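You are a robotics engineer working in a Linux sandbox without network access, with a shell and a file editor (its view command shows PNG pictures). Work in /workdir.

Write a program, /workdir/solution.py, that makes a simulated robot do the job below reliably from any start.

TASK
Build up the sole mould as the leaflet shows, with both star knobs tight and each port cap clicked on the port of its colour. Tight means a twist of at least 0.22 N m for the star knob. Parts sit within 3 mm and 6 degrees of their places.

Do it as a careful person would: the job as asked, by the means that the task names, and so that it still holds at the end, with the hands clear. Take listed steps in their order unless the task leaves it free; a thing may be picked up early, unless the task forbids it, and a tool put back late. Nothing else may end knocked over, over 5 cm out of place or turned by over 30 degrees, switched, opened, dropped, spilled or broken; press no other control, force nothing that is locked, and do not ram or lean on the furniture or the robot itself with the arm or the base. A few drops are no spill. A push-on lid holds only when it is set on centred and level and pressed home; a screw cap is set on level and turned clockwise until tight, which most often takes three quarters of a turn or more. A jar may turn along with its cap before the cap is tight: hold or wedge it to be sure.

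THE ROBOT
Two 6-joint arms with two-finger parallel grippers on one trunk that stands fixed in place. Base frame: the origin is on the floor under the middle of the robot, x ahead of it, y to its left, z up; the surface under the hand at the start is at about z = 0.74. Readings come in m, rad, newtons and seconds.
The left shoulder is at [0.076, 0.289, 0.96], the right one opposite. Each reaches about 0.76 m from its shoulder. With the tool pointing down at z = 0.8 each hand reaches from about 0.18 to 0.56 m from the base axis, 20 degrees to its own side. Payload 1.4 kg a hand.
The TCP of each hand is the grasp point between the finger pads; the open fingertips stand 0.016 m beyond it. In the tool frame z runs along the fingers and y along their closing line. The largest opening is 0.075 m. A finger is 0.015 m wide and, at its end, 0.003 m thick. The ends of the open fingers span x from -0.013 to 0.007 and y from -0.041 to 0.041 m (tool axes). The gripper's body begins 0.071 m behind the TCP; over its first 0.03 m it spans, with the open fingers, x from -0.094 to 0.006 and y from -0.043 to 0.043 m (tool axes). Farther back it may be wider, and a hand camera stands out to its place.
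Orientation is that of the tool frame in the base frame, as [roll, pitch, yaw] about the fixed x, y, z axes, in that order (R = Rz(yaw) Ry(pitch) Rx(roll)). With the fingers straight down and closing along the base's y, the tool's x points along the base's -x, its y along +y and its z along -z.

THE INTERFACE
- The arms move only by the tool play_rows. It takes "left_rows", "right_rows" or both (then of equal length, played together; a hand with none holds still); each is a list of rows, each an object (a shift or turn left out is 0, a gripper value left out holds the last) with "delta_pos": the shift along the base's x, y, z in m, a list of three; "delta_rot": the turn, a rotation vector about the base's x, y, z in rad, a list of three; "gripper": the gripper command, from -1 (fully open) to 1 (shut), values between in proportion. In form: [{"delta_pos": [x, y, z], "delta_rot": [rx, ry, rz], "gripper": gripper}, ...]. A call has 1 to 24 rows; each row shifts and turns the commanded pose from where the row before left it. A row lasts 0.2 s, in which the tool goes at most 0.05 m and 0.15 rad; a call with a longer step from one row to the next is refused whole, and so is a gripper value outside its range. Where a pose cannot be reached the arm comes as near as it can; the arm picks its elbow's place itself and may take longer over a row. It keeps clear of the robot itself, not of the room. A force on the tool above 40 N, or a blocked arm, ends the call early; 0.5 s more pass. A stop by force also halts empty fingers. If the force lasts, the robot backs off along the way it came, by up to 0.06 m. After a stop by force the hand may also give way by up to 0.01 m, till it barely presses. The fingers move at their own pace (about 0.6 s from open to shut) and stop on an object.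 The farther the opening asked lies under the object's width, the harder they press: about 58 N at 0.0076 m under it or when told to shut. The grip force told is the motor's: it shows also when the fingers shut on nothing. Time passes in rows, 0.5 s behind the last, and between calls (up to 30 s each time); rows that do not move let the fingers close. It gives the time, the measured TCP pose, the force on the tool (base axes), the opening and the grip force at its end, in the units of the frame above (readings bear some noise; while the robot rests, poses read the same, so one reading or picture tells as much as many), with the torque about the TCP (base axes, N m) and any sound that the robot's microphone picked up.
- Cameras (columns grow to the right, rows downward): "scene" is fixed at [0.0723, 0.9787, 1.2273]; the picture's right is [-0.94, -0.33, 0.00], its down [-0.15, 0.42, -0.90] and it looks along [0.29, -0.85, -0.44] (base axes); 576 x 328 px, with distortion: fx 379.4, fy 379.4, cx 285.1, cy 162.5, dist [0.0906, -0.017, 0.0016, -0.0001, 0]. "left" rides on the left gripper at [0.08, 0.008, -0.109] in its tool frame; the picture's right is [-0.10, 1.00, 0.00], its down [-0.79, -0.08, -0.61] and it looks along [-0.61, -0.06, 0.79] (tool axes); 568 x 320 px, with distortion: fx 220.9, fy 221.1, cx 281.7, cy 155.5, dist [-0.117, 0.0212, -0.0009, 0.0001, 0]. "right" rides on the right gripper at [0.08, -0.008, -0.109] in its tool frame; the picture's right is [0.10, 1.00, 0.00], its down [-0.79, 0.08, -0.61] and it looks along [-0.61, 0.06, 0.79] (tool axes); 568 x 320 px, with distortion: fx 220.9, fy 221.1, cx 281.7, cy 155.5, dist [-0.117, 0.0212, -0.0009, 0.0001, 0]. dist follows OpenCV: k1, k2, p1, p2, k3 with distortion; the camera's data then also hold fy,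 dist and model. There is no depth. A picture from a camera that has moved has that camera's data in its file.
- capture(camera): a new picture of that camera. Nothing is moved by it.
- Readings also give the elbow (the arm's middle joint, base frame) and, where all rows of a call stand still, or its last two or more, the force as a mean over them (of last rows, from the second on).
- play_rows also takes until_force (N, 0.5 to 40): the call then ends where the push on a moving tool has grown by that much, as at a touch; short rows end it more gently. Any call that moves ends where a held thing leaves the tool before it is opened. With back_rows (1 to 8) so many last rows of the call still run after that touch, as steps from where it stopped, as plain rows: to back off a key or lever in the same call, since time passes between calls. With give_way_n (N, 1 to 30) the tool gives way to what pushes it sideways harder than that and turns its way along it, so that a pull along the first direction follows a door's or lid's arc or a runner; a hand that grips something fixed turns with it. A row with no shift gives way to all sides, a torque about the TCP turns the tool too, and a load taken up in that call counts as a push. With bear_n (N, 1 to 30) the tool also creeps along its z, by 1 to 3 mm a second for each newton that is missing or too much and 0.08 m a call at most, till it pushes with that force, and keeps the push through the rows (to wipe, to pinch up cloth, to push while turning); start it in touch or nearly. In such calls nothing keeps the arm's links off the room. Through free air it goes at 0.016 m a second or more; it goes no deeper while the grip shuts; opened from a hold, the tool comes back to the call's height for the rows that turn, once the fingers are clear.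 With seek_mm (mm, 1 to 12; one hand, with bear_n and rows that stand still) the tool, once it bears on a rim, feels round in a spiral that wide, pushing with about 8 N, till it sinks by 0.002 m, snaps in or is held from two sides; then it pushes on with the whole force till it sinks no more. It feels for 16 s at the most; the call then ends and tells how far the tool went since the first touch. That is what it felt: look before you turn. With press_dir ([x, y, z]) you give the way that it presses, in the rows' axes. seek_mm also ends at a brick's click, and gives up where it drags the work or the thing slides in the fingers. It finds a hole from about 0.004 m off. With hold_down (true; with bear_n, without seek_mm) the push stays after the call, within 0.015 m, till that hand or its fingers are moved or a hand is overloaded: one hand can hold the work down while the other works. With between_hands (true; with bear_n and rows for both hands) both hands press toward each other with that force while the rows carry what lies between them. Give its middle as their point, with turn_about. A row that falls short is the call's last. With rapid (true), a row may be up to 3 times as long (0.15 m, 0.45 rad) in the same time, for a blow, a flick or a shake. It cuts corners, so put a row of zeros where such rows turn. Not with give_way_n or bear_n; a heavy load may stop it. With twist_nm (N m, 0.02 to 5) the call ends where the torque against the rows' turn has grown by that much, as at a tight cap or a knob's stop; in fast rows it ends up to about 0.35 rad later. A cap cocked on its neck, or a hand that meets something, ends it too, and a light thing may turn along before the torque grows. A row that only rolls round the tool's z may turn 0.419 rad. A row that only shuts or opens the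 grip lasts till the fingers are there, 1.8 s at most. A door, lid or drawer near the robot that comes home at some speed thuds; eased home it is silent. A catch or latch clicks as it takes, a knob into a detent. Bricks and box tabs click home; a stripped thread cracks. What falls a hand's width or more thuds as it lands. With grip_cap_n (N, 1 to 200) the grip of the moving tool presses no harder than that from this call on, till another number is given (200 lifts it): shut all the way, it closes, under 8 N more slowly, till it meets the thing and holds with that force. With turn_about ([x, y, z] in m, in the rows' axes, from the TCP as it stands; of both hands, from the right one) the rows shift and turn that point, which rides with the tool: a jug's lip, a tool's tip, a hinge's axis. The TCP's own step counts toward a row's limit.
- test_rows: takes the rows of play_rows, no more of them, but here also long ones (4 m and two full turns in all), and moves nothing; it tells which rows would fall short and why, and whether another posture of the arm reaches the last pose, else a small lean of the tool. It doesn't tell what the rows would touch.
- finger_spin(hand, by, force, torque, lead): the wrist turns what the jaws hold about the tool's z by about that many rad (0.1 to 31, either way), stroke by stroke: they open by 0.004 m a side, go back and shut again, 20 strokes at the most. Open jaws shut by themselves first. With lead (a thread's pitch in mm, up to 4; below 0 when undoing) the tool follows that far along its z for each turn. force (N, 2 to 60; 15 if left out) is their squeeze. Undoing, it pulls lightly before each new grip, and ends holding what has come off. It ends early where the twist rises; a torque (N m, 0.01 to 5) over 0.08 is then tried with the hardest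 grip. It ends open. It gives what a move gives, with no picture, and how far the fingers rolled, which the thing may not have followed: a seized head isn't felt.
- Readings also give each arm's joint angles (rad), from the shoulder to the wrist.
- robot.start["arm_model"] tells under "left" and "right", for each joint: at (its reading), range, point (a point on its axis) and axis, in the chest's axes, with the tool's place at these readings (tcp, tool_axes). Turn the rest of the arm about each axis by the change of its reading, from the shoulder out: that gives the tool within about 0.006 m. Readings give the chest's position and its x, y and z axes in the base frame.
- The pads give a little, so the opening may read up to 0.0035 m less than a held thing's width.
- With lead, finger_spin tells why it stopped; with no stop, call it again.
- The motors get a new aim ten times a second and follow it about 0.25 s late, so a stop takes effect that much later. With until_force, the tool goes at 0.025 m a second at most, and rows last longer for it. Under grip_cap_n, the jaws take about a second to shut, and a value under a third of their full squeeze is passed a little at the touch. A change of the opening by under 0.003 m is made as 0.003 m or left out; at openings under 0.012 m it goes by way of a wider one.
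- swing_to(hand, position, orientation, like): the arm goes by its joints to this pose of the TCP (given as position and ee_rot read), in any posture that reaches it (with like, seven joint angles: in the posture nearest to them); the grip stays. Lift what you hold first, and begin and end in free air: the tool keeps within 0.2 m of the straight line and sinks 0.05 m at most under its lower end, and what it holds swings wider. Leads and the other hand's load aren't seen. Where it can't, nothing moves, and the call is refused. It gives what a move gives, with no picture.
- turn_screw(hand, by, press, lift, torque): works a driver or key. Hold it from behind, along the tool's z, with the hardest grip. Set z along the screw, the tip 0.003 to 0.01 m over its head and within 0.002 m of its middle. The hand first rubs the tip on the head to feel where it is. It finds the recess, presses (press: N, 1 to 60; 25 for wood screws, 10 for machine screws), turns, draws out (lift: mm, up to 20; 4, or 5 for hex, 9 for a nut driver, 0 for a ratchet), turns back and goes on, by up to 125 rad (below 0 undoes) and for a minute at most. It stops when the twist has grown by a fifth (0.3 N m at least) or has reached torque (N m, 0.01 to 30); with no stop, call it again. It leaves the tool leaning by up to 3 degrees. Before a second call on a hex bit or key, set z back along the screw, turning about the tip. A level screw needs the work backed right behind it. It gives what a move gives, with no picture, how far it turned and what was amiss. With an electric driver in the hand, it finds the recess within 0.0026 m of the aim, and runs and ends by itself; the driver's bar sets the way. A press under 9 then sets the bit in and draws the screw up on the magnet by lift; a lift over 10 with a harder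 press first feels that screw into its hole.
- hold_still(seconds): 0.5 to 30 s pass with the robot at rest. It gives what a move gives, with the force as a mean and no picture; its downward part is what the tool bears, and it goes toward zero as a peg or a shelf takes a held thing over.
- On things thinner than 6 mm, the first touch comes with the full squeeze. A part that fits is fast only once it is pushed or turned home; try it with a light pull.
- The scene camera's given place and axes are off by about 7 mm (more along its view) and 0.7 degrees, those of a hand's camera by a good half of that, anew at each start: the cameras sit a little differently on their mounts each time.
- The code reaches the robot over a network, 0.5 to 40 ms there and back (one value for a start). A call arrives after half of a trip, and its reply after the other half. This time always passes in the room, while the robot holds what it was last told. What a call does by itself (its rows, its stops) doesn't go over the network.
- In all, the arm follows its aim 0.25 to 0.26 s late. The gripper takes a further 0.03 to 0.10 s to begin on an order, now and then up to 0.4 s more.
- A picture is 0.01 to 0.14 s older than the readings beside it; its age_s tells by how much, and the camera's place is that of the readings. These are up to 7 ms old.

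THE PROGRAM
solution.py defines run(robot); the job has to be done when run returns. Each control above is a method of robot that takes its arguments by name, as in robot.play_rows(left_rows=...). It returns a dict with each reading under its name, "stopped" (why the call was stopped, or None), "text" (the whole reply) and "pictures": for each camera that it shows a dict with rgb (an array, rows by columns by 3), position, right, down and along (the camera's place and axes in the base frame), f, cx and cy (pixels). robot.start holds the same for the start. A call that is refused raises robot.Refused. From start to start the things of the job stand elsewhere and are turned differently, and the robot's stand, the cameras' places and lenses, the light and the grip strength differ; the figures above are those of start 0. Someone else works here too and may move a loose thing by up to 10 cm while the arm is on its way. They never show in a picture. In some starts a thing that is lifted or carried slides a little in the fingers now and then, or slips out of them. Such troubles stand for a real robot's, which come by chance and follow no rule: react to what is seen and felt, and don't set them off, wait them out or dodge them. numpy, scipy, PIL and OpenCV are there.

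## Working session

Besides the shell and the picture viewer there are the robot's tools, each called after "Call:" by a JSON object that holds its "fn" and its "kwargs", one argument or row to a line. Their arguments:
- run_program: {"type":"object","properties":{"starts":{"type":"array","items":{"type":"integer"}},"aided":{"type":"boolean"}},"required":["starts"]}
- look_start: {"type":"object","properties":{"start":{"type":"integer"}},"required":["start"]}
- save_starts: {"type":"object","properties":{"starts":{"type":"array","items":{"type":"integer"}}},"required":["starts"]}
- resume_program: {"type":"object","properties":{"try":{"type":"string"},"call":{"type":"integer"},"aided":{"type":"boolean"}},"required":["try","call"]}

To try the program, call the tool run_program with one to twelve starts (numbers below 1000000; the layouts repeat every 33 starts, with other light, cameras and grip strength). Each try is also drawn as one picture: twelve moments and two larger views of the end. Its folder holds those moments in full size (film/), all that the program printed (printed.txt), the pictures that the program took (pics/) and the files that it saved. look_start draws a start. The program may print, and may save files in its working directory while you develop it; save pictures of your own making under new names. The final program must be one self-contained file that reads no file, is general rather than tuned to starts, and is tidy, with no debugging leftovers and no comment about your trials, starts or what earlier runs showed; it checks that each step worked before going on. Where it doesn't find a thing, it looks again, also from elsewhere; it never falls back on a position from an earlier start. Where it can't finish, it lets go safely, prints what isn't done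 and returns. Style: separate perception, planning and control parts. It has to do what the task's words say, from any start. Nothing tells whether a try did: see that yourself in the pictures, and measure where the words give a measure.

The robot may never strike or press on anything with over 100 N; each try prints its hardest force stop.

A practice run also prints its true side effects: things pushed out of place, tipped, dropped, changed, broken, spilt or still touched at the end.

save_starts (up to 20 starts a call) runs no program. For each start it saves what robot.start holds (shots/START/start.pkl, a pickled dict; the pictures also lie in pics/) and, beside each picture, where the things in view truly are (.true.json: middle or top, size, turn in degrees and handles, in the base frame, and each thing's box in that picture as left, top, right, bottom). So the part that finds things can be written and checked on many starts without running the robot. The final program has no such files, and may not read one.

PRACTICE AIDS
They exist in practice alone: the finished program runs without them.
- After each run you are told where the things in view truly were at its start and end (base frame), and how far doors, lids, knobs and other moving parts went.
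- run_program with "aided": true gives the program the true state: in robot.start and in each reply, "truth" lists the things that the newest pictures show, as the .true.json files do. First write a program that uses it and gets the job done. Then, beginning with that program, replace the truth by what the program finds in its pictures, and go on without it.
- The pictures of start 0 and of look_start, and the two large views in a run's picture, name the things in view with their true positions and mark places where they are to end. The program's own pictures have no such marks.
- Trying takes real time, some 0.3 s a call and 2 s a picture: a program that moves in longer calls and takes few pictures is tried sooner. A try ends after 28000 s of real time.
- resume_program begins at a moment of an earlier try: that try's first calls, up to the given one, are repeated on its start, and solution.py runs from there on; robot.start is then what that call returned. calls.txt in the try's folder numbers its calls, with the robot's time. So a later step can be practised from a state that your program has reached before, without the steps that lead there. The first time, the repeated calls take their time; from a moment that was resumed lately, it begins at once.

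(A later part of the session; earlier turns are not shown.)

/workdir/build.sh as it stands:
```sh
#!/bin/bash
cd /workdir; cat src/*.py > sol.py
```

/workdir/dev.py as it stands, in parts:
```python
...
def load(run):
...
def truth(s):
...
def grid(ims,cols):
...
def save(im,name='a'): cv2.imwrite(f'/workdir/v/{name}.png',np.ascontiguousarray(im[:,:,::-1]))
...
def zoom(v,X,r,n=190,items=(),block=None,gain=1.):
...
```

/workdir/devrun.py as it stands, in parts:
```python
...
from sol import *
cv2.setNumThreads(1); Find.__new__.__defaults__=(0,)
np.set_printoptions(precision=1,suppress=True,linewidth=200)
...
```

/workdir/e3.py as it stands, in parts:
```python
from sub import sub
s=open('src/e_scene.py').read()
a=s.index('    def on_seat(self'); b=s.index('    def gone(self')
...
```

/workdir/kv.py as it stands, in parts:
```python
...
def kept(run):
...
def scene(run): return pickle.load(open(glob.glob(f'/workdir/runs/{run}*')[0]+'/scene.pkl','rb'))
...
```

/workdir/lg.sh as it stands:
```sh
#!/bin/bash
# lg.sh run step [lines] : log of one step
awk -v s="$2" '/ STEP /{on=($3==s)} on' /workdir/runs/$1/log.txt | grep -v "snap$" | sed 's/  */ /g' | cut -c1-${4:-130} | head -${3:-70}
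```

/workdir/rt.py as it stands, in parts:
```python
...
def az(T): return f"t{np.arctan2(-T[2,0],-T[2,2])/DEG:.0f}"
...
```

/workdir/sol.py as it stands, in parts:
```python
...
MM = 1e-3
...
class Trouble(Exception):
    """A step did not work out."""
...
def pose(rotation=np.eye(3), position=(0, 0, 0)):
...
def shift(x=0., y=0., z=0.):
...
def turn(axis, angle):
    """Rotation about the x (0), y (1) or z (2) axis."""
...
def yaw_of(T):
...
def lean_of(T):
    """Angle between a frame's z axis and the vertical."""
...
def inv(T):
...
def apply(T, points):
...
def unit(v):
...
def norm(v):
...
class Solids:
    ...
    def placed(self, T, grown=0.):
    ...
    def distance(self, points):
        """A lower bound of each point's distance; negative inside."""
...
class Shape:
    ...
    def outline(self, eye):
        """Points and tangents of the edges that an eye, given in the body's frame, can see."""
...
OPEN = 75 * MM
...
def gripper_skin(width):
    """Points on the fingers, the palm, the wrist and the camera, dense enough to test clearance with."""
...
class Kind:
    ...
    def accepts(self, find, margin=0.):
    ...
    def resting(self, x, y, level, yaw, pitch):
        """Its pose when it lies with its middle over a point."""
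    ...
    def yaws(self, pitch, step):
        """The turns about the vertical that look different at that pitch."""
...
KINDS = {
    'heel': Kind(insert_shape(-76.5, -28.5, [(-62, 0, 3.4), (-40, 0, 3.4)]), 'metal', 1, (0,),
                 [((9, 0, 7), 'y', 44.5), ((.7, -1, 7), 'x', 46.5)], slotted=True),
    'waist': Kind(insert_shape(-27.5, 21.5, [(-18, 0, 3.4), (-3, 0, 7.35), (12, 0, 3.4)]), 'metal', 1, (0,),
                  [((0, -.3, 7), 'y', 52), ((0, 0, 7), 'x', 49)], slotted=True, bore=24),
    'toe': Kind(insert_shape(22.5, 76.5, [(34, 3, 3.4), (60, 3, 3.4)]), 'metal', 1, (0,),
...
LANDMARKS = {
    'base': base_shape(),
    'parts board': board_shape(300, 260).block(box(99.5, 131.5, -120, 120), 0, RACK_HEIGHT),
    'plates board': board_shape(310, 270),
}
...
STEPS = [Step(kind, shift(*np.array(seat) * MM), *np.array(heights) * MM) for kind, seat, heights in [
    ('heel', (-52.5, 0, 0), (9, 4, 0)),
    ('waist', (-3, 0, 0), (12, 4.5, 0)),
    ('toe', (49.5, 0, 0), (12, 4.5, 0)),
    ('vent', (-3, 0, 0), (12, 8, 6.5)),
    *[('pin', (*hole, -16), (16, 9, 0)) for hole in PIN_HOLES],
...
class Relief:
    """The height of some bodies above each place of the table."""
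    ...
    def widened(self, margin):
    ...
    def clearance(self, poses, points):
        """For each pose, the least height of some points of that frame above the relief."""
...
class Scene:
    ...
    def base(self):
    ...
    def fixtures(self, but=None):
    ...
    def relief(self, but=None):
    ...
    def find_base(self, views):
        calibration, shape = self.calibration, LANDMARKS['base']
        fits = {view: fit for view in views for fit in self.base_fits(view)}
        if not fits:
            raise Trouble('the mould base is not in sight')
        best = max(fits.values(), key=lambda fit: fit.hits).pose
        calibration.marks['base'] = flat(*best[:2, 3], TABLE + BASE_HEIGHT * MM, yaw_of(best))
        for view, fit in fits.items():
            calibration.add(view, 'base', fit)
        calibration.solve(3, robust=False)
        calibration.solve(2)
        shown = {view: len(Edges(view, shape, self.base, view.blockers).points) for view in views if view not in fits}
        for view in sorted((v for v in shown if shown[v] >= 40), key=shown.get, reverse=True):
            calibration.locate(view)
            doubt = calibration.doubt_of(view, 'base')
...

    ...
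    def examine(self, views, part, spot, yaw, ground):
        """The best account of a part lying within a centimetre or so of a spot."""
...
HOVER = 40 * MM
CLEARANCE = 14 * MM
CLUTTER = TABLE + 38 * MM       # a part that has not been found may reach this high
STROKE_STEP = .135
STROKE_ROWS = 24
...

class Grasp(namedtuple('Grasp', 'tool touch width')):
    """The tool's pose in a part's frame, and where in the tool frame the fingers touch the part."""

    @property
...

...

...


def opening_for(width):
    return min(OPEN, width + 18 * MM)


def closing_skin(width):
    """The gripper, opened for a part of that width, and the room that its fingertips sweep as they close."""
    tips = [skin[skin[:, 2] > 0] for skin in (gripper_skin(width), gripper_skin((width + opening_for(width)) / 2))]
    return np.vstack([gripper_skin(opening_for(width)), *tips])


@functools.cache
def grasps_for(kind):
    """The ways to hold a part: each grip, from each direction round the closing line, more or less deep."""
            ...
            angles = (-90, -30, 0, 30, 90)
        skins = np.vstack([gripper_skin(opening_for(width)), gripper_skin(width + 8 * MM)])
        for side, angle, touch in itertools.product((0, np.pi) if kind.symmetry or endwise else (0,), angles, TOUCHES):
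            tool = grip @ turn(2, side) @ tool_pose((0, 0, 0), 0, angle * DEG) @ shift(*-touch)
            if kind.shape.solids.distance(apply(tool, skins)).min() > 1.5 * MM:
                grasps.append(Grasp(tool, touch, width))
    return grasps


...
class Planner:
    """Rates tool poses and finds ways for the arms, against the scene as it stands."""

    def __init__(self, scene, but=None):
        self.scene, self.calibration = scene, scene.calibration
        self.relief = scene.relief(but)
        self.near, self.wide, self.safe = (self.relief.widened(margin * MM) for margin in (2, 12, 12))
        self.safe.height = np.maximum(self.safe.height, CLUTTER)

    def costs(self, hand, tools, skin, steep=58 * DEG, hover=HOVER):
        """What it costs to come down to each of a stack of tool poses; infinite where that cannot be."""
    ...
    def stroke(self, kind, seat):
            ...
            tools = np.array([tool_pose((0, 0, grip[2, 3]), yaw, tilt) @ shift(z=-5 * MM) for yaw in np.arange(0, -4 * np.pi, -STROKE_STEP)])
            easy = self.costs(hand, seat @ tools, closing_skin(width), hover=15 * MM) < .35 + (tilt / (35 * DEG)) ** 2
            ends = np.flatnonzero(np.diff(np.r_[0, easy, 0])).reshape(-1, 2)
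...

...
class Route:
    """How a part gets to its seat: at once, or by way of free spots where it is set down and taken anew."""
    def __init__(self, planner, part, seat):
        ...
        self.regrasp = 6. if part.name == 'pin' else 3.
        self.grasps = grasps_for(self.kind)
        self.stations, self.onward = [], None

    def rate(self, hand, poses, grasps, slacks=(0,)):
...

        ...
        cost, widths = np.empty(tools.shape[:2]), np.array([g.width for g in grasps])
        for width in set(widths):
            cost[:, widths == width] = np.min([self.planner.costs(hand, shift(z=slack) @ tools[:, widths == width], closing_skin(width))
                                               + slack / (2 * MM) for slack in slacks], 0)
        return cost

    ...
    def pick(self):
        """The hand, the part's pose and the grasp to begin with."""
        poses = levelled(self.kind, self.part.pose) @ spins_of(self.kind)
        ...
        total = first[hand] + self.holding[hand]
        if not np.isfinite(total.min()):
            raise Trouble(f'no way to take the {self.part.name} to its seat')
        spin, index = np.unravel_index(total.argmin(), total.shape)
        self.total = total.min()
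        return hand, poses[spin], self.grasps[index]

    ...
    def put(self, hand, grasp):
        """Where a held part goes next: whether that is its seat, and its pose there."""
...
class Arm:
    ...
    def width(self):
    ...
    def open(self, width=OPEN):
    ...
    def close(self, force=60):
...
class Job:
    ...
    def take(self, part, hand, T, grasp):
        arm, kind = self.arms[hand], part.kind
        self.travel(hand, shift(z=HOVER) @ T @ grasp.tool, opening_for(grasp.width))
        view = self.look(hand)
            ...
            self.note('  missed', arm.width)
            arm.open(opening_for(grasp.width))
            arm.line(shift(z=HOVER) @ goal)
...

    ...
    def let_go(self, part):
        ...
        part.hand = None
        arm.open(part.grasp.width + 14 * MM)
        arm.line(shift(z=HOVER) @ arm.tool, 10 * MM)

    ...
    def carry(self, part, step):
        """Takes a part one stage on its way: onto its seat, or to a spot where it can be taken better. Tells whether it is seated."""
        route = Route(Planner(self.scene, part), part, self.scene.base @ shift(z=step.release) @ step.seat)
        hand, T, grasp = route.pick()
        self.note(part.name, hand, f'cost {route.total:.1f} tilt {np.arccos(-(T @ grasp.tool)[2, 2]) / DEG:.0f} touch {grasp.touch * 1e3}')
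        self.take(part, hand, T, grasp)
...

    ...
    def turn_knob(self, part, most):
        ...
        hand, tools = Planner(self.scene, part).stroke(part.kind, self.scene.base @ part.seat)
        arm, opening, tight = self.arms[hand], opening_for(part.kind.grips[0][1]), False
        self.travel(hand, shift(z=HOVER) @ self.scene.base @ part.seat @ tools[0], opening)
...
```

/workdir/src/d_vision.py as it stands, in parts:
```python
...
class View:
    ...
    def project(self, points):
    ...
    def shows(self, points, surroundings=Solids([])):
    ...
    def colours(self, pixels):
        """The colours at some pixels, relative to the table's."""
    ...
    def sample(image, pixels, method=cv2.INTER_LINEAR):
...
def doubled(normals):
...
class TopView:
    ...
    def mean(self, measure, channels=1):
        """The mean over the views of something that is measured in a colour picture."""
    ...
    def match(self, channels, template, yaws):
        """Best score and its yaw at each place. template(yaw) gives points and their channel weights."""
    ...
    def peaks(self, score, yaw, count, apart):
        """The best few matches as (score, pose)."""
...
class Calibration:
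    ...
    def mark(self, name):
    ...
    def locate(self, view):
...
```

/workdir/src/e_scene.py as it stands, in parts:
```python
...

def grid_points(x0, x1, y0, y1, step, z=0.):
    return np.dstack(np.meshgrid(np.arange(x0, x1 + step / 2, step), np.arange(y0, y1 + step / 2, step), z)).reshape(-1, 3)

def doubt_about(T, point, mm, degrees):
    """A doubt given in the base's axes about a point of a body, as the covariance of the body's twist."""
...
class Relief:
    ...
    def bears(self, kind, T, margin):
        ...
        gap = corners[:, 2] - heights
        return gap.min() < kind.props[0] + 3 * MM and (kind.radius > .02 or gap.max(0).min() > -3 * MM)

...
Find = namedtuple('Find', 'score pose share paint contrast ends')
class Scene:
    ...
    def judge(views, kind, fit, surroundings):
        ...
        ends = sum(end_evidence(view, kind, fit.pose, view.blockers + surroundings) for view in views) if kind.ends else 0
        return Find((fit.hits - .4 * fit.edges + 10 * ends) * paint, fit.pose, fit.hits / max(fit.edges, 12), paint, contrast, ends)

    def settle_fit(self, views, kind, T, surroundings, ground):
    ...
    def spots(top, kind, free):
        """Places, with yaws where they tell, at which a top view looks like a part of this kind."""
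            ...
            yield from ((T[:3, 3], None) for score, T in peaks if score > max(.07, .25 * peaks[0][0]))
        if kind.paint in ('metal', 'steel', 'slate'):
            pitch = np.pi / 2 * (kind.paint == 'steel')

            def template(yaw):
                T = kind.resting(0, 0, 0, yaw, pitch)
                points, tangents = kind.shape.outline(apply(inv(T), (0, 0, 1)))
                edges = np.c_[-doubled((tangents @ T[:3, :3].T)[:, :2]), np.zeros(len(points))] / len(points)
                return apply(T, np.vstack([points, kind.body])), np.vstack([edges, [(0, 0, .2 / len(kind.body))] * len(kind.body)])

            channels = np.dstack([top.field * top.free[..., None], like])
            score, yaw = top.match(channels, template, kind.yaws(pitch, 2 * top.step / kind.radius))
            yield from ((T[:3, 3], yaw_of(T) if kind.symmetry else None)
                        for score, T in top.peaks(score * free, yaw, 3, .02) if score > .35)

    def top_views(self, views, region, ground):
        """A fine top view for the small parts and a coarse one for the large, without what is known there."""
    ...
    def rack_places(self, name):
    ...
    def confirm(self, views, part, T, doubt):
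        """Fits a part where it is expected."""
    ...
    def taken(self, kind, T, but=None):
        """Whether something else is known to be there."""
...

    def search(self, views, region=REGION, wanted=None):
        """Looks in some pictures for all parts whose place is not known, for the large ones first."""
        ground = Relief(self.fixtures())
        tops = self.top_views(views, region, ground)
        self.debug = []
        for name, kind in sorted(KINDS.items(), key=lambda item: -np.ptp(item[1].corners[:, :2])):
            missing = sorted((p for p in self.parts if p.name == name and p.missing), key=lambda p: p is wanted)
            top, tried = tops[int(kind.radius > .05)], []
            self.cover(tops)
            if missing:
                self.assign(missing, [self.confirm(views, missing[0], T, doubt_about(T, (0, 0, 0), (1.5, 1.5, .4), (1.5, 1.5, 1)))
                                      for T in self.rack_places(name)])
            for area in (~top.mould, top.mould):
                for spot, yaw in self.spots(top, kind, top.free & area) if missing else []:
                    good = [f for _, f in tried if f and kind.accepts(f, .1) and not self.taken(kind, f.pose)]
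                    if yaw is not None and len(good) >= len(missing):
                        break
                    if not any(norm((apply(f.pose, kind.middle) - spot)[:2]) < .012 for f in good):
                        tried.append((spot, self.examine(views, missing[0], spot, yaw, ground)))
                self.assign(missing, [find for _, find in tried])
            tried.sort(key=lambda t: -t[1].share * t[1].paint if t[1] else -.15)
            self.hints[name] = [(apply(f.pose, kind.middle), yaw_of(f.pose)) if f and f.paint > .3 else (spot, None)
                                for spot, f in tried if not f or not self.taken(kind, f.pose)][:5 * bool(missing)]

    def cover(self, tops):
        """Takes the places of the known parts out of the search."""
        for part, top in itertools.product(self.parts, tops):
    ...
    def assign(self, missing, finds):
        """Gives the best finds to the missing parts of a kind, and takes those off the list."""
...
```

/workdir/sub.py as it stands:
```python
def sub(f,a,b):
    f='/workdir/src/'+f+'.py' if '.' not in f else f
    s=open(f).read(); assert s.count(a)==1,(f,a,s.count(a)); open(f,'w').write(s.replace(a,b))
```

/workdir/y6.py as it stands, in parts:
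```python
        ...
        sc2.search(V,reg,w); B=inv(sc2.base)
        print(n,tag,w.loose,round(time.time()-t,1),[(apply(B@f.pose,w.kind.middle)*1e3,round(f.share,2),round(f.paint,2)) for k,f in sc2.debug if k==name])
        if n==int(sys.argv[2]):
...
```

View /workdir/v/a.png

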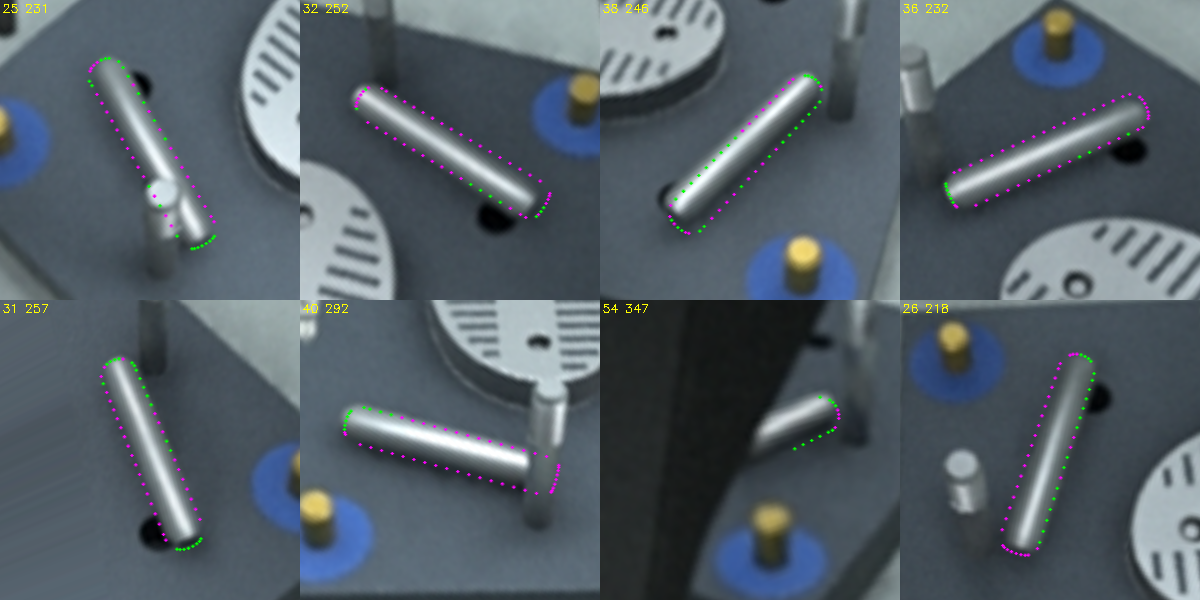

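```bash
cd /workdir && export OMP_NUM_THREADS=1 && cat > e6.py <<'E'
from sub import sub
sub('e_scene','''def grid_points(''','''def sheen(view, T, blockers):
    """At places along a lying pin, whether a picture shows it brighter in the middle than at both flanks."""
    axis = apply(T, np.outer(np.linspace(5, 53, 9), (0, 0, MM)))
    axis = axis[view.shows(axis, blockers)]
    if not len(axis):
        return []
    across = unit(np.cross(T[:3, 2], view.camera[:3, 3] - axis))[:, None] * np.linspace(-4.5, 4.5, 9)[:, None] * MM
    grey = view.sample(view.rgb, view.project(axis[:, None] + across))[..., 1]
    return grey[:, 2:-2].max(1) > 1.25 * np.maximum(grey[:, :2].min(1), grey[:, -2:].min(1))


def grid_points(''')
sub('e_scene','''        return Find((fit.hits - .4 * fit.edges + 10 * ends) * paint, fit.pose, fit.hits / max(fit.edges, 12), paint, contrast, ends)
''','''        hits = fit.hits
        if kind.paint == 'steel' and lying and abs(fit.pose[2, 2]) < .5:
            hits = (hits + fit.edges * np.concatenate([[0]] + [sheen(v, fit.pose, v.blockers + surroundings) for v in views]).mean()) / 2
        return Find((hits - .4 * fit.edges + 10 * ends) * paint, fit.pose, hits / max(fit.edges, 12), paint, contrast, ends)
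'''.replace(' and lying',''))
s=open('src/e_scene.py').read()
a=s.index("        if kind.paint in ('metal', 'steel', 'slate'):"); b=s.index("    def top_views(")
s=s[:a]+'''        if kind.paint in ('metal', 'steel', 'slate'):
            if kind.paint == 'steel':
                channels = top.mean(lambda colours: np.log(colours[..., 1] + .05))
                stripe = grid_points(-.024, .024, -.004, .004, top.step)
                weights = np.cos(stripe[:, 1:2] / .004 * np.pi) + .2
                template, pitch = lambda yaw: (apply(turn(2, yaw), stripe), 6 * weights / len(stripe)), np.pi / 2
            else:
                channels = np.dstack([top.field * top.free[..., None], like])
                template, pitch = functools.partial(outline_template, kind), 0
            score, yaw = top.match(channels, template, kind.yaws(pitch, 2 * top.step / kind.radius))
            yield from ((T[:3, 3], yaw_of(T) if kind.symmetry else None)
                        for score, T in top.peaks(score * free, yaw, 3 if kind.symmetry else 5, .02) if score > .35)

'''+s[b:]
open('src/e_scene.py','w').write(s)
sub('e_scene','''def doubt_about(''','''def outline_template(kind, yaw):
    """Points and weights that match the edge field and the paint of a part lying flat in a top view."""
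    T = kind.resting(0, 0, 0, yaw, 0)
    points, tangents = kind.shape.outline(apply(inv(T), (0, 0, 1)))
    edges = np.c_[-doubled((tangents @ T[:3, :3].T)[:, :2]), np.zeros(len(points))] / len(points)
    return apply(T, np.vstack([points, kind.body])), np.vstack([edges, [(0, 0, .2 / len(kind.body))] * len(kind.body)])


def doubt_about(''')
sub('e_scene',"top.peaks(score * free, yaw, 3 if kind.symmetry else 5, .02)","top.peaks(score * free, yaw, 5 if kind.paint == 'steel' else 3, .02)")
sub('e_scene',"weights = np.cos(stripe[:, 1:2] / .004 * np.pi) + .2\n","weights = np.cos(stripe[:, 1:2] / .004 * np.pi)\n                weights -= weights.mean()\n")
E
python e6.py; ./build.sh; sed -i "s/round(f.share,2),round(f.paint,2)) for k,f in sc2.debug if k==name\])/f'{f.share:.2f} {f.paint:.2f}') for k,f in sc2.debug if k==name][4:])/" y6.py; python y6.py 026_start9 456 | sed 's/array//g'
```

```text
456 near True 4.1 [(([231.4, -63.4, -24.4]), '0.23 0.98'), (([192.4,  30.9, -17.3]), '0.16 0.99'), (([ 133.3, -108.5,   -9.2]), '0.22 0.87'), (([ 166.6, -100.7,   -9. ]), '0.18 0.71'), (([ 242.8, -116.7,  -17. ]), '0.41 0.86'), (([231.4, -63.4, -24.4]), '0.23 0.98'), (([192.4,  30.9, -17.3]), '0.16 0.99'), (([ 133.3, -108.5,   -9.2]), '0.22 0.87'), (([ 166.6, -100.7,   -9. ]), '0.18 0.71'), (([ 242.8, -116.7,  -17. ]), '0.41 0.86'), (([-84.1,  60.3,   7. ]), '0.85 0.67'), (([ 92.3, -23. ,   4.7]), '0.54 0.99'), (([-28.9, -20.8,   5.3]), '0.45 0.49')]
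473 near True 1.9 [(([  46. , -234. ,   -9.5]), '0.42 0.33'), (([  57.6, -267.7,   -9.3]), '0.36 0.17'), (([131.4,  29. , -17. ]), '0.48 0.67'), (([  29.4, -151.3,   -8.9]), '0.17 0.87'), (([ 186.1, -209. ,   -9. ]), '0.17 0.77')]
532 overview True 7.9 [(([  61.4, -304. ,   -9. ]), '0.42 0.00'), (([  52.2, -275.9,   -9. ]), '0.48 0.00'), (([  63.8, -311.1,   -9. ]), '0.42 0.00'), (([  74.4, -341.7,   -9. ]), '0.27 0.00'), (([  43. , -247.3,   -9. ]), '0.45 0.00'), (([  61.4, -304. ,   -9. ]), '0.42 0.00'), (([  52.2, -275.9,   -9. ]), '0.48 0.00'), (([  63.8, -311.1,   -9. ]), '0.42 0.00'), (([  74.4, -341.7,   -9. ]), '0.27 0.00'), (([  43. , -247.3,   -9. ]), '0.45 0.00'), (([ 93.7, -24. ,   8.4]), '0.57 0.99'), (([-131.9,   24.2,   -6.3]), '0.39 0.00'), (([-29.3,  16.5,   5. ]), '0.46 0.00'), (([-130.1,  -42.2,    1.8]), '0.13 0.99'), (([-131.3,   28.3,   -2.1]), '0.43 0.88')]
592 overview True 7.8 [(([  52.4, -276.1,   -9. ]), '0.45 0.00'), (([  83.8, -262.5,   -9. ]), '0.38 0.00'), (([  72.7, -234.5,   -9. ]), '0.00 0.75'), (([ 227.1, -319.8,   -9. ]), '0.44 0.80'), (([  52.2, -274.8,   -9. ]), '0.43 0.18'), (([  52.4, -276.1,   -9. ]), '0.45 0.00'), (([  83.8, -262.5,   -9. ]), '0.38 0.00'), (([  72.7, -234.5,   -9. ]), '0.00 0.75'), (([ 227.1, -319.8,   -9. ]), '0.44 0.80'), (([  52.2, -274.8,   -9. ]), '0.43 0.18'), (([ 94.3, -23.1,   4.8]), '0.57 0.97'), (([-139.9,   30.8,    1.5]), '0.21 1.00'), (([-138. ,  -36.5,    4.7]), '0.22 0.99'), (([-136.5,    2.6,   -9.1]), '0.14 0.99'), (([ 90.2, -26.3,  -6.7]), '0.00 0.00')]
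```

```bash
cd /workdir && export OMP_NUM_THREADS=1 && cat > y7.py <<'E'
from kv import *
run='026_start9'; sc=scene(run)
for p in sc.parts: p.kind=KINDS[p.name]
ims=[]
for n,tag,name,V,T in kept(run):
    if n in (456,):
        w=[p for p in sc.parts if p.name==name and p.missing][0]; sc.locate(V)
        for xy in ((.094,-.023),(-.084,.060),(-.029,-.021),(.243,-.117)):
            f=sc.examine(V,w,apply(sc.base,(*xy,0)),None,Relief(sc.fixtures()))
            print(n,f.share,f.paint,apply(inv(sc.base)@f.pose,w.kind.middle)*1e3,lean_of(f.pose)/DEG,[np.mean(sheen(v,f.pose,v.blockers)).round(1) for v in V])
            for v in V: ims.append(zoom(v,apply(f.pose,w.kind.middle),.04,240,[(w.kind.shape,f.pose)]))
save(grid(ims,4))
E
python y7.py 2>&1 | grep -v Warn
```

```text
  return _methods._mean(a, axis=axis, dtype=dtype,
  ret = ret.dtype.type(ret / rcount)
456 0.5704433497536946 0.9917930625132377 [ 93.4 -23.7   4.9] 89.93192950931238 [np.float64(0.8), np.float64(1.0), np.float64(0.3), np.float64(1.0)]
456 0.0 0.0 [-76.   64.3   7. ] 0.0 [np.float64(nan), np.float64(nan), np.float64(nan), np.float64(nan)]
456 0.0 0.0 [-38.5 -11.6   5. ] 90.0 [np.float64(0.0), np.float64(nan), np.float64(0.4), np.float64(0.0)]
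456 0.3333333333333333 0.9090909090909091 [ 246.9 -125.1  -19.1] 102.34210946873642 [np.float64(nan), np.float64(0.0), np.float64(nan), np.float64(0.0)]
```

View /workdir/v/a.png

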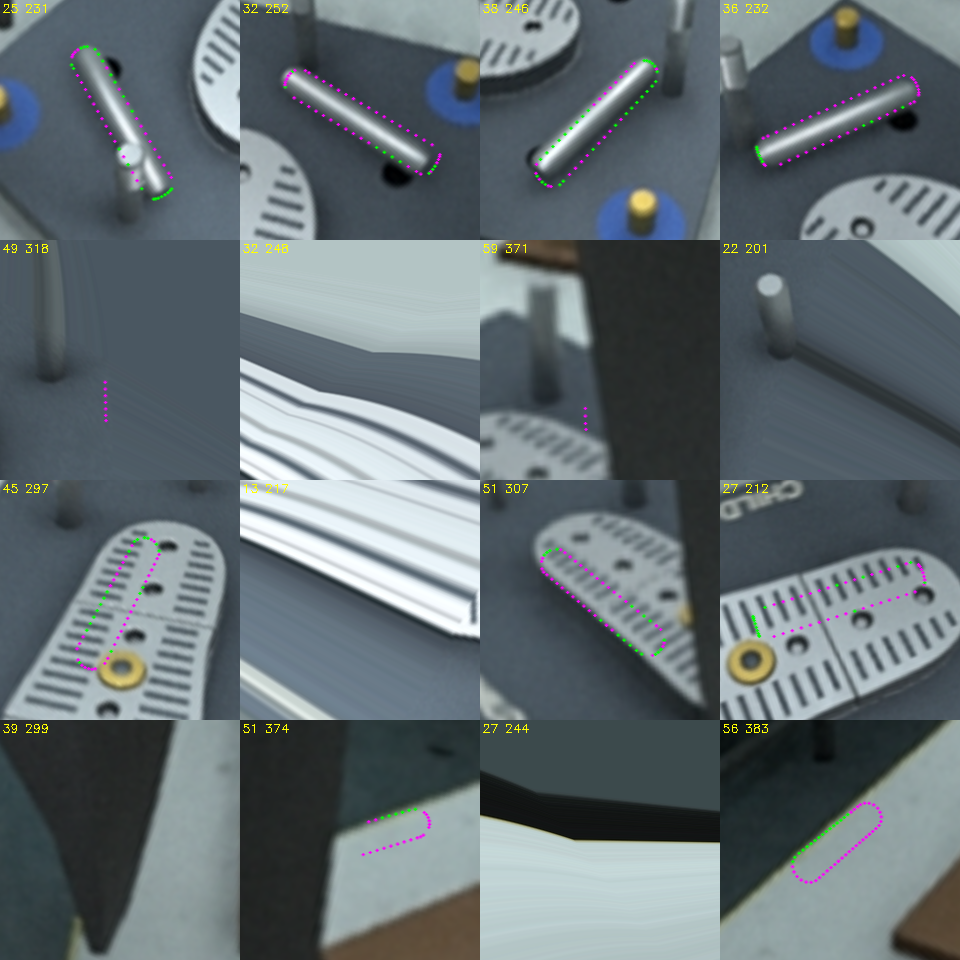

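```bash
cd /workdir && export OMP_NUM_THREADS=1 && cat > e7.py <<'E'
from sub import sub
sub('e_scene',"np.linspace(-4.5, 4.5, 9)[:, None] * MM","np.linspace(-6, 6, 13)[:, None] * MM")
sub('e_scene',"return grey[:, 2:-2].max(1) > 1.25 * np.maximum(grey[:, :2].min(1), grey[:, -2:].min(1))","return grey[:, 3:-3].max(1) > 1.3 * np.maximum(grey[:, :4].min(1), grey[:, -4:].min(1))")
sub('e_scene',"hits / max(fit.edges, 12), paint","hits / max(fit.edges, 6 + 8 * len(views)), paint")
sub('e_scene',"and (kind.radius > .02 or gap.max(0).min() > -3 * MM)","and gap.max(0).min() > (-9 if kind.radius > .02 else -3) * MM")
s=open('src/e_scene.py').read()
a=s.index("    def search(self"); b=s.index("    def cover(self")
s=s[:a]+'''    def search(self, views, region=REGION, wanted=None):
        """Looks in some pictures for all parts whose place is not known, for the large ones first."""
        ground = Relief(self.fixtures())
        tops = self.top_views(views, region, ground)
        self.debug = []
        for name, kind in sorted(KINDS.items(), key=lambda item: -np.ptp(item[1].corners[:, :2])):
            missing = sorted((p for p in self.parts if p.name == name and p.missing), key=lambda p: p is wanted)
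            if not missing:
                continue
            part, top, tried = missing[-1], tops[int(kind.radius > .05)], []
            self.cover(tops)
            self.assign(missing, [self.confirm(views, part, T, doubt_about(T, (0, 0, 0), (1.5, 1.5, .4), (1.5, 1.5, 1)))
                                  for T in self.rack_places(name)])
            for area in (~top.mould, top.mould):
                for spot, yaw in self.spots(top, kind, top.free & area) if missing or part is wanted else []:
                    good = [f for _, f in tried if f and kind.accepts(f, .1) and not self.taken(kind, f.pose)]
                    if yaw is not None and len(good) >= len(missing):
                        break
                    if not any(norm((apply(f.pose, kind.middle) - spot)[:2]) < .012 for f in good):
                        tried.append((spot, self.examine(views, part, spot, yaw, ground)))
                self.assign(missing, [find for _, find in tried])
            tried.sort(key=lambda t: -t[1].share * t[1].paint if t[1] else -.15)
            self.hints[name] = [(apply(f.pose, kind.middle), yaw_of(f.pose)) if f and f.paint > .3 else (spot, None) for spot, f in tried
                                if (missing or f and kind.accepts(f, -.1)) and not (f and self.taken(kind, f.pose))][:5]

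'''+s[b:]
open('src/e_scene.py','w').write(s)
E
python e7.py; ./build.sh; sed -i "s/if k==name\]\[4:\])/if k==name and f.share*f.paint>.3],[apply(B,h[0])*1e3 for h in sc2.hints[name]])/" y6.py; python y6.py 026_start9 456 | sed 's/array//g'; cat rt.py | head -30;  ./lg.sh 026_start10 17 8; cat t5.py | head -30
```

```text
456 near True 3.9 [(([ 242.8, -116.7,  -17. ]), '0.41 0.86'), (([ 242.8, -116.7,  -17. ]), '0.41 0.86'), (([ 92.3, -23. ,   4.7]), '0.62 0.99')] [([ 242.8, -116.7,  -17. ])]
473 near True 4.4 [(([ 93.7, -23. ,   4.1]), '0.68 0.97'), (([ 93.5, -23. ,   4.5]), '0.67 0.94'), (([-18. , -25.3,  18.5]), '0.39 0.95')] [([-18. , -25.3,  18.5])]
532 overview True 6.7 [(([ 92.6, -23. ,   4.7]), '0.62 0.99'), (([-131.3,   28.3,   -2.1]), '0.43 0.88')] [([-131.3,   28.3,   -2.1])]
592 overview True 6.6 [(([-207.7,  246.5,   15.1]), '0.69 0.93'), (([ 94.3, -23.1,   4.7]), '0.67 0.96'), (([ 94.2, -19.3,   4.8]), '0.48 0.95')] []
"""offline routes from a snapshot: rt.py RUN[:call]…"""
from kv import *
def az(T): return f"t{np.arctan2(-T[2,0],-T[2,2])/DEG:.0f}"
def snapscene(run,n=None):
    d=glob.glob(f'/workdir/runs/{run}')[0]
    f=f'{d}/snap{n}.pkl' if n else sorted(glob.glob(d+'/snap*.pkl'),key=lambda f:int(f.split('snap')[1][:-4]))[0]
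    sc=pickle.load(open(f,'rb'))['scene']
    for p in sc.parts: p.kind=KINDS[p.name]; p.grasp=None
    return sc
def choose(sc,step):
    parts=[p for p in sc.parts if p.name==step.kind and p.seat is None]
    seats=sorted([s for s in STEPS if s.kind==step.kind][-len(parts):],key=lambda s:(sc.base@s.seat)[1,3])
    parts.sort(key=lambda p:0 if p.spot is None else p.spot[1])
    return next(p for p,o in zip(parts,seats) if o is step)
def routes(sc,verbose=False):
    out=[]
    for st in STEPS:
        p=choose(sc,st); line=''; t=time.time(); first=None; sp=p.spot; ln=None if p.pose is None else round(lean_of(p.pose)/DEG)
        if p.pose is None: out.append(st.kind+' MISSING'); p.seat=st.seat; continue
        try:
            for leg in range(4):
                r=Route(Planner(sc,p),p,sc.base@shift(z=st.release)@st.seat); h,T,g=r.pick(); seat,P=r.put(h,g); first=first or r.total
                line+=f" | {h[0]} {r.total:.1f} d{g.touch[2]*1e3:.0f} {az(T@g.tool)} -> {'SEAT' if seat else (P[:2,3]*1e3).round()} {az(P@g.tool)}"
                if seat: break
                pit=min((0,90,180),key=lambda a:abs(a*DEG-lean_of(P))); m=apply(P,p.kind.middle)
                p.lay(p.kind.resting(m[0],m[1],apply(P,p.kind.corners)[:,2].min(),np.arctan2(-P[1,2],-P[0,2]) if pit==90 else yaw_of(P),pit*DEG))
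        except Trouble as e: line+=' TROUBLE '+str(e); first=99
        p.seat=st.seat
        if verbose or first>6.5: out.append(f'{st.kind} {(sp*1e3).round()} lean {ln} {time.time()-t:.0f}s'+line)
    return out
[1017] STEP 17 blue cap t 1361.9
[1022] inspect blue cap ['0.79', '0.75'] paint 0.90 ends 0.3 lean 87 [-1.9 -0.2 -0.5]
[1025] inspect blue cap ['0.83', '0.83'] paint 0.93 ends 1.1 lean 90 [-2. 0.2 0.2]
[1025] no way to take the blue cap to its seat
[1029] inspect blue cap ['0.84', '0.82'] paint 0.89 ends 0.8 lean 90 [ 0.2 -0.1 -0. ]
[1029] no way to take the blue cap to its seat
[1033] inspect blue cap ['0.87', '0.86'] paint 0.89 ends 0.8 lean 90 [-0.1 0.7 -0.1]
[1033] no way to take the blue cap to its seat
from t4 import *
NM={'heel insert':('heel',shift()),'waist insert':('waist',shift()),'toe insert':('toe',shift()),'vent plug':('vent',shift()),'guide pin':('pin',shift()),'outer side ring':('outer ring',shift(0,-.0145)),
'inner side ring':('inner ring',shift(0,.0145)),'core plate':('plate',shift(0,0,.006)),'sprue bush':('sprue',shift()),'clamp collar':('collar',shift()),'star knob':('knob',shift())}
def instances(names,starts=(0,5,15,18,2,6,17,23,26,29,31,32),nv=8):
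    I={n:[] for n in names}
    for s in starts:
        cal,V=get(s); tt=[(NM[n][0],T@NM[n][1],t) for n,T,t in things(s,cal) if n in NM]
        for k,T,t in tt:
            if k not in names or t['tilt']>2: continue
            X=apply(T,np.vstack(SHAPES[k].corners).mean(0)); W=sorted([v for v in V if sees(v,X)],key=lambda v:norm(v.camera[:3,3]-X))[:nv]
            others=Solids([])
            for k2,T2,_ in tt:
                if T2 is not T and norm(T2[:3,3]-T[:3,3])<.15: others+=SHAPES[k2].solids.placed(T2,.001)
            fs=[fit_pose(W,SHAPES[k],T@turn(2,a*DEG),spread(np.array([2,2,.1]),np.array([.05,.05,2])),(5,4,3,2,1.5),others) for a in (range(0,72,9) if k=='knob' else [0])]
            f=max(fs,key=lambda f:f.hits); I[k].append((W,f.pose,others,s,to_twist(inv(T)@f.pose)*[1e3,1e3,1e3,57,57,57],f.hits/max(1,f.edges)))
    return I
def local(L,k,fix=spread(np.array([.6,.6,.1]),np.array([.05,.05,.3]))):
    return [([v],fit_pose([v],SHAPES[k],T,fix,(2,1.5),o).pose) for W,T,o,*_ in L for v in W]
```

```bash
cd /workdir && export OMP_NUM_THREADS=1 && tail -8 rt.py; python kv.py 026_start10 1025 f; python - <<'E'
from rt import *
sc=scene('026_start10')
for p in sc.parts: p.kind=KINDS[p.name]
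p=[p for p in sc.parts if p.name=='blue cap'][0]; Bd=inv(sc.calibration.mark('parts board'))
print(p.spot*1e3, apply(Bd,p.spot)*1e3, (Bd@p.pose)[:3,2], p.pose[:3,2], yaw_of(sc.calibration.mark('parts board'))/DEG)
E
```

```text
        if a.isdigit():
            from u2 import gets
            sc=gets(int(a))[0]
            for p in sc.parts:
                p.kind=KINDS[p.name]; p.spot=None
                if p.pose is not None: p.lay(p.pose)
        else: sc=snapscene(a)
        print(a,(sc.base[:2,3]*1e3).round(),round(yaw_of(sc.base)/DEG),*routes(sc,'v' in sys.argv),sep='\n   ',flush=True)
[ 540.8 -183.7  756.3] [144.9 -37.2   8.3] [ 0.6 -0.8  0. ] [ 0.6 -0.8  0. ] -0.19759027824267156
```

View /workdir/v/a.png

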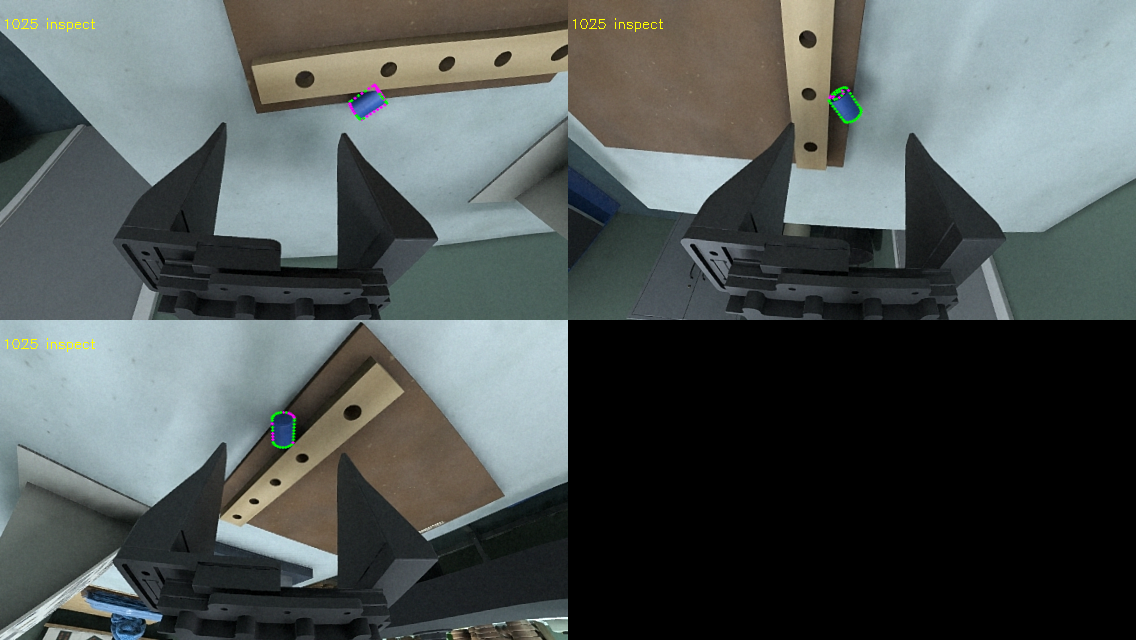

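```bash
cd /workdir && export OMP_NUM_THREADS=1 && python - <<'E'
from rt import *
for s in range(33):
    tt=truth(s); b=[t for t in tt if 'board' in t['name'] or 'rack' in t['name']]
    print(s,[(t['name'][:4],[round(x*1e3) for x in t['centre']],t['tilt']) for t in tt if 'cap' in t['name']],end='; ')
print()
for f in sorted(glob.glob('runs/026_start10/snap*.pkl'),key=lambda f:int(f.split('snap')[1][:-4])):
    sc=pickle.load(open(f,'rb'))['scene']; print([None if p.spot is None else (p.spot*1e3).round().tolist() for p in sc.parts if p.name=='blue cap'],end=' ') if '55' in f or '10' in f.split('/')[-1] else 0
E
grep -n "gone\|no longer\|missed\|slipped" runs/026*/log.txt | cut -c1-100
```

```text
0 []; 1 []; 2 []; 3 []; 4 []; 5 []; 6 []; 7 []; 8 []; 9 []; 10 []; 11 []; 12 []; 13 []; 14 []; 15 []; 16 []; 17 []; 18 []; 19 []; 20 []; 21 []; 22 []; 23 []; 24 []; 25 []; 26 []; 27 []; 28 []; 29 []; 30 []; 31 []; 32 []; 
[[542.0, -183.0, 757.0]] [[542.0, -183.0, 757.0]] [[542.0, -183.0, 757.0]] runs/026_start14/log.txt:113:[242] the pin is no longer there
runs/026_start14/log.txt:187:[355] the pin is no longer there
runs/026_start14/log.txt:270:[471] the part has slipped out
runs/026_start8/log.txt:32:[103] the part has slipped out
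```

```bash
cd /workdir && export OMP_NUM_THREADS=1 && cat > e8.py <<'E'
from sub import sub
sub('f_planning',"namedtuple('Grasp', 'tool touch width')","namedtuple('Grasp', 'tool touch width opening')")
sub('f_planning','''"""The tool's pose in a part's frame, and where in the tool frame the fingers touch the part."""''','''"""The tool's pose in a part's frame, where in the tool frame the fingers touch, and their gap on and off the part."""''')
sub('f_planning','''def opening_for(width):
    return min(OPEN, width + 18 * MM)


def closing_skin(width):
    """The gripper, opened for a part of that width, and the room that its fingertips sweep as they close."""
    tips = [skin[skin[:, 2] > 0] for skin in (gripper_skin(width), gripper_skin((width + opening_for(width)) / 2))]
    return np.vstack([gripper_skin(opening_for(width)), *tips])


@functools.cache
def grasps_for(kind):''','''def closing_skin(width, opening):
    """The opened gripper, and the room that its fingertips sweep as they close on a part of that width."""
    tips = [skin[skin[:, 2] > 0] for skin in (gripper_skin(width), gripper_skin((width + opening) / 2))]
    return np.vstack([gripper_skin(opening), *tips])


@functools.cache
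def grasps_for(kind, gap):''')
sub('f_planning',"        skins = np.vstack([gripper_skin(opening_for(width)), gripper_skin(width + 8 * MM)])\n","        opening = min(OPEN, width + gap)\n        skins = np.vstack([gripper_skin(opening), gripper_skin(width + 8 * MM)])\n")
sub('f_planning',"Grasp(tool, touch, width))","Grasp(tool, touch, width, opening))")
sub('f_planning','''    """Rates tool poses and finds ways for the arms, against the scene as it stands."""

    def __init__(self, scene, but=None):
        self.scene, self.calibration = scene, scene.calibration
        self.relief = scene.relief(but)
        self.near, self.wide, self.safe = (self.relief.widened(margin * MM) for margin in (2, 12, 12))
''','''    """Rates tool poses and finds ways for the arms, against the scene as it stands. In a tight place it keeps less distance."""

    def __init__(self, scene, but=None, tight=False):
        self.scene, self.calibration = scene, scene.calibration
        self.relief, self.gap = scene.relief(but), 6 * MM if tight else GAP
        self.near, self.wide, self.safe = (self.relief.widened(margin * MM) for margin in (-2 if tight else 2, 12, 12))
''')
sub('f_planning',"CLEARANCE = 14 * MM\n","CLEARANCE = 14 * MM\nGAP = 18 * MM                   # by so much the fingers open wider than a part\n")
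sub('f_planning',"closing_skin(width), hover=15 * MM)","closing_skin(width, width + GAP), hover=15 * MM)")
sub('f_planning',"grasps_for(self.kind)\n","grasps_for(self.kind, planner.gap)\n")
sub('f_planning','''        for width in set(widths):
            cost[:, widths == width] = np.min([self.planner.costs(hand, shift(z=slack) @ tools[:, widths == width], closing_skin(width))
''','''        for width, opening in {(g.width, g.opening) for g in grasps}:
            cost[:, widths == width] = np.min([self.planner.costs(hand, shift(z=slack) @ tools[:, widths == width], closing_skin(width, opening))
''')
sub('h_job',"@ T @ grasp.tool, opening_for(grasp.width))","@ T @ grasp.tool, grasp.opening)")
sub('h_job',"arm.open(opening_for(grasp.width))","arm.open(grasp.opening)")
sub('h_job',"arm.open(part.grasp.width + 14 * MM)","arm.open(min(part.grasp.opening, part.grasp.width + 14 * MM))")
sub('h_job',"opening_for(part.kind.grips[0][1]), False","part.kind.grips[0][1] + GAP, False")
sub('h_job','''        route = Route(Planner(self.scene, part), part, self.scene.base @ shift(z=step.release) @ step.seat)
        hand, T, grasp = route.pick()
''','''        for tight in (False, True):
            route = Route(Planner(self.scene, part, tight), part, self.scene.base @ shift(z=step.release) @ step.seat)
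            cost, hand, T, grasp = route.pick()
            if np.isfinite(cost):
                break
        else:
            raise Hopeless(f'no way to take the {part.name} to its seat')
''')
sub('h_job',"f'cost {route.total:.1f} tilt","f'tight {tight} cost {cost:.1f} tilt")
sub('f_planning','''        if not np.isfinite(total.min()):
            raise Trouble(f'no way to take the {self.part.name} to its seat')
        spin, index = np.unravel_index(total.argmin(), total.shape)
        self.total = total.min()
        return hand, poses[spin], self.grasps[index]''','''        spin, index = np.unravel_index(total.argmin(), total.shape)
        return total.min(), hand, poses[spin], self.grasps[index]''')
sub('f_planning','''"""The hand, the part's pose and the grasp to begin with."""''','''"""The cost of the best route, and the hand, the part's pose and the grasp that it begins with."""''')
sub('h_job',"raise Hopeless(","raise Trouble(")
sub('rt.py',"h,T,g=r.pick(); seat,P=r.put(h,g); first=first or r.total","r.total,h,T,g=r.pick(); seat,P=r.put(h,g); first=first or r.total")
E
python e8.py; ./build.sh; python - <<'E'
from rt import *
sc=scene('026_start10')
for p in sc.parts: p.kind=KINDS[p.name]
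p=[p for p in sc.parts if p.name=='blue cap'][0]; st=STEPS[-1]
for tight in (False,True):
    r=Route(Planner(sc,p,tight),p,sc.base@st.seat); c,h,T,g=r.pick(); print(c,h,g.touch,g.width,az(T@g.tool))
    if tight:
        for name,rel in(('relief',r.planner.relief),('near',r.planner.near)): print(name,rel.clearance((T@g.tool)[None],closing_skin(g.width,g.opening)))
        print(LANDMARKS['parts board'].solids.placed(sc.calibration.mark('parts board')).distance(apply(T@g.tool,closing_skin(g.width,g.opening))).min(), r.put(h,g))
E
./lg.sh 026_start14 4 12;  ./lg.sh 026_start14 7 12
```

```text
[229] STEP 4 pin t 293.7
[234] inspect pin ['0.24', '0.41'] paint 0.80 ends 0.0 lean 0 [1.7 0.5 0.1]
[237] inspect pin ['0.50', '0.49'] paint 0.87 ends 0.0 lean 0 [2.6 0.4 0. ]
[240] inspect pin ['0.26', '0.57'] paint 0.90 ends 0.0 lean 0 [ 2.5 0.6 -0.2]
[240] pin right cost 0.0 tilt 0 touch [0. 0. 3.]
[242] before 0.06 paint 0.90 [-0. -0.2 0. 0. 0. -0. ]
[242] the pin is no longer there
[247] inspect pin ['0.42', '0.63'] paint 0.98 ends 0.0 lean 0 [-0.5 0.3 -0.3]
[247] pin right cost 0.0 tilt 0 touch [0. 0. 3.]
[249] before 0.49 paint 0.95 [ 0.7 -0.3 0. -0. 0. 0. ]
[253] at grasp [ 0.4 -0.3 -0.3 -0.2 -0.1 -0. ]
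[254] width 0.0087 0.01
[348] STEP 7 pin t 453.9
[353] inspect pin ['0.85', '0.80'] paint 0.98 ends 0.0 lean 0 [0.5 0.7 0.7]
[353] pin left cost 1.7 tilt 23 touch [0. 0. 3.]
[355] before 0.14 paint 0.95 [ 0.3 0.3 0. 0. 0. -0. ]
[355] the pin is no longer there
[361] inspect pin ['0.46', '0.49'] paint 0.98 ends 0.0 lean 90 [ 10.8 -8.7 -10.7]
[364] inspect pin ['0.64', '0.64'] paint 0.98 ends 0.0 lean 0 [ 0.1 0. -0.5]
[364] pin left cost 1.7 tilt 22 touch [0. 0. 3.]
[367] before 0.83 paint 0.95 [ 0.5 -0.4 0.1 -0. 0. -0. ]
[370] at grasp [ 0. 0.1 0.5 -0.1 -0.3 -0.1]
[371] width 0.009 0.01
[373] in hand 0.87 p0.56 e0.0 [ 0.5 -0.1 0.1 0.1 -0.3 -0.2] base NoneTraceback (most recent call last):
  File "<stdin>", line 2, in <module>
  File "/workdir/kv.py", line 8, in scene
    def scene(run): return pickle.load(open(glob.glob(f'/workdir/runs/{run}*')[0]+'/scene.pkl','rb'))
                           ~~~~~~~~~~~^^^^^^^^^^^^^^^^^^^^^^^^^^^^^^^^^^^^^^^^^^^^^^^^^^^^^^^^^^^^^^^
TypeError: Grasp.__new__() missing 1 required positional argument: 'opening'
```

```bash
cd /workdir && export OMP_NUM_THREADS=1 && sed -i 's/^Find.__new__.__defaults__=(0,)/Find.__new__.__defaults__=(0,); Grasp.__new__.__defaults__=(.075,)/' dev.py && sed -i 's/Find.__new__.__defaults__=(0,)$/Find.__new__.__defaults__=(0,); Grasp.__new__.__defaults__=(.075,)/' devrun.py && python - <<'E'
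from rt import *
sc=scene('026_start10')
for p in sc.parts: p.kind=KINDS[p.name]
p=[p for p in sc.parts if p.name=='blue cap'][0]; st=STEPS[-1]
for tight in (False,True):
    r=Route(Planner(sc,p,tight),p,sc.base@st.seat); c,h,T,g=r.pick(); print(c,h,g.touch*1e3,g.width,az(T@g.tool))
    if tight:
        print(LANDMARKS['parts board'].solids.placed(sc.calibration.mark('parts board')).distance(apply(T@g.tool,closing_skin(g.width,g.opening))).min()*1e3, r.put(h,g)[0])
E
python kv.py 026_start14 240 242 247 249 355; grep -h "inspect pin\|before" runs/026*/log.txt | grep -A1 "inspect pin" | grep before | awk '{print $3}' | sort | tr '\n' ' '
```

```text
inf left [0. 0. 3.] 0.0177 t-85
9.69155246436245 right [ 0.  0. 11.] 0.0177 t-5
-0.2944710470051959 False
0.06 0.14 0.40 0.42 0.46 0.49 0.51 0.54 0.57 0.63 0.64 0.66 0.67 0.69 0.71 0.71 0.71 0.71 0.71 0.71 0.75 0.77 0.77 0.80 0.80 0.81 0.83 0.86 0.86 0.86 0.86 0.89 0.94 0.97 
```

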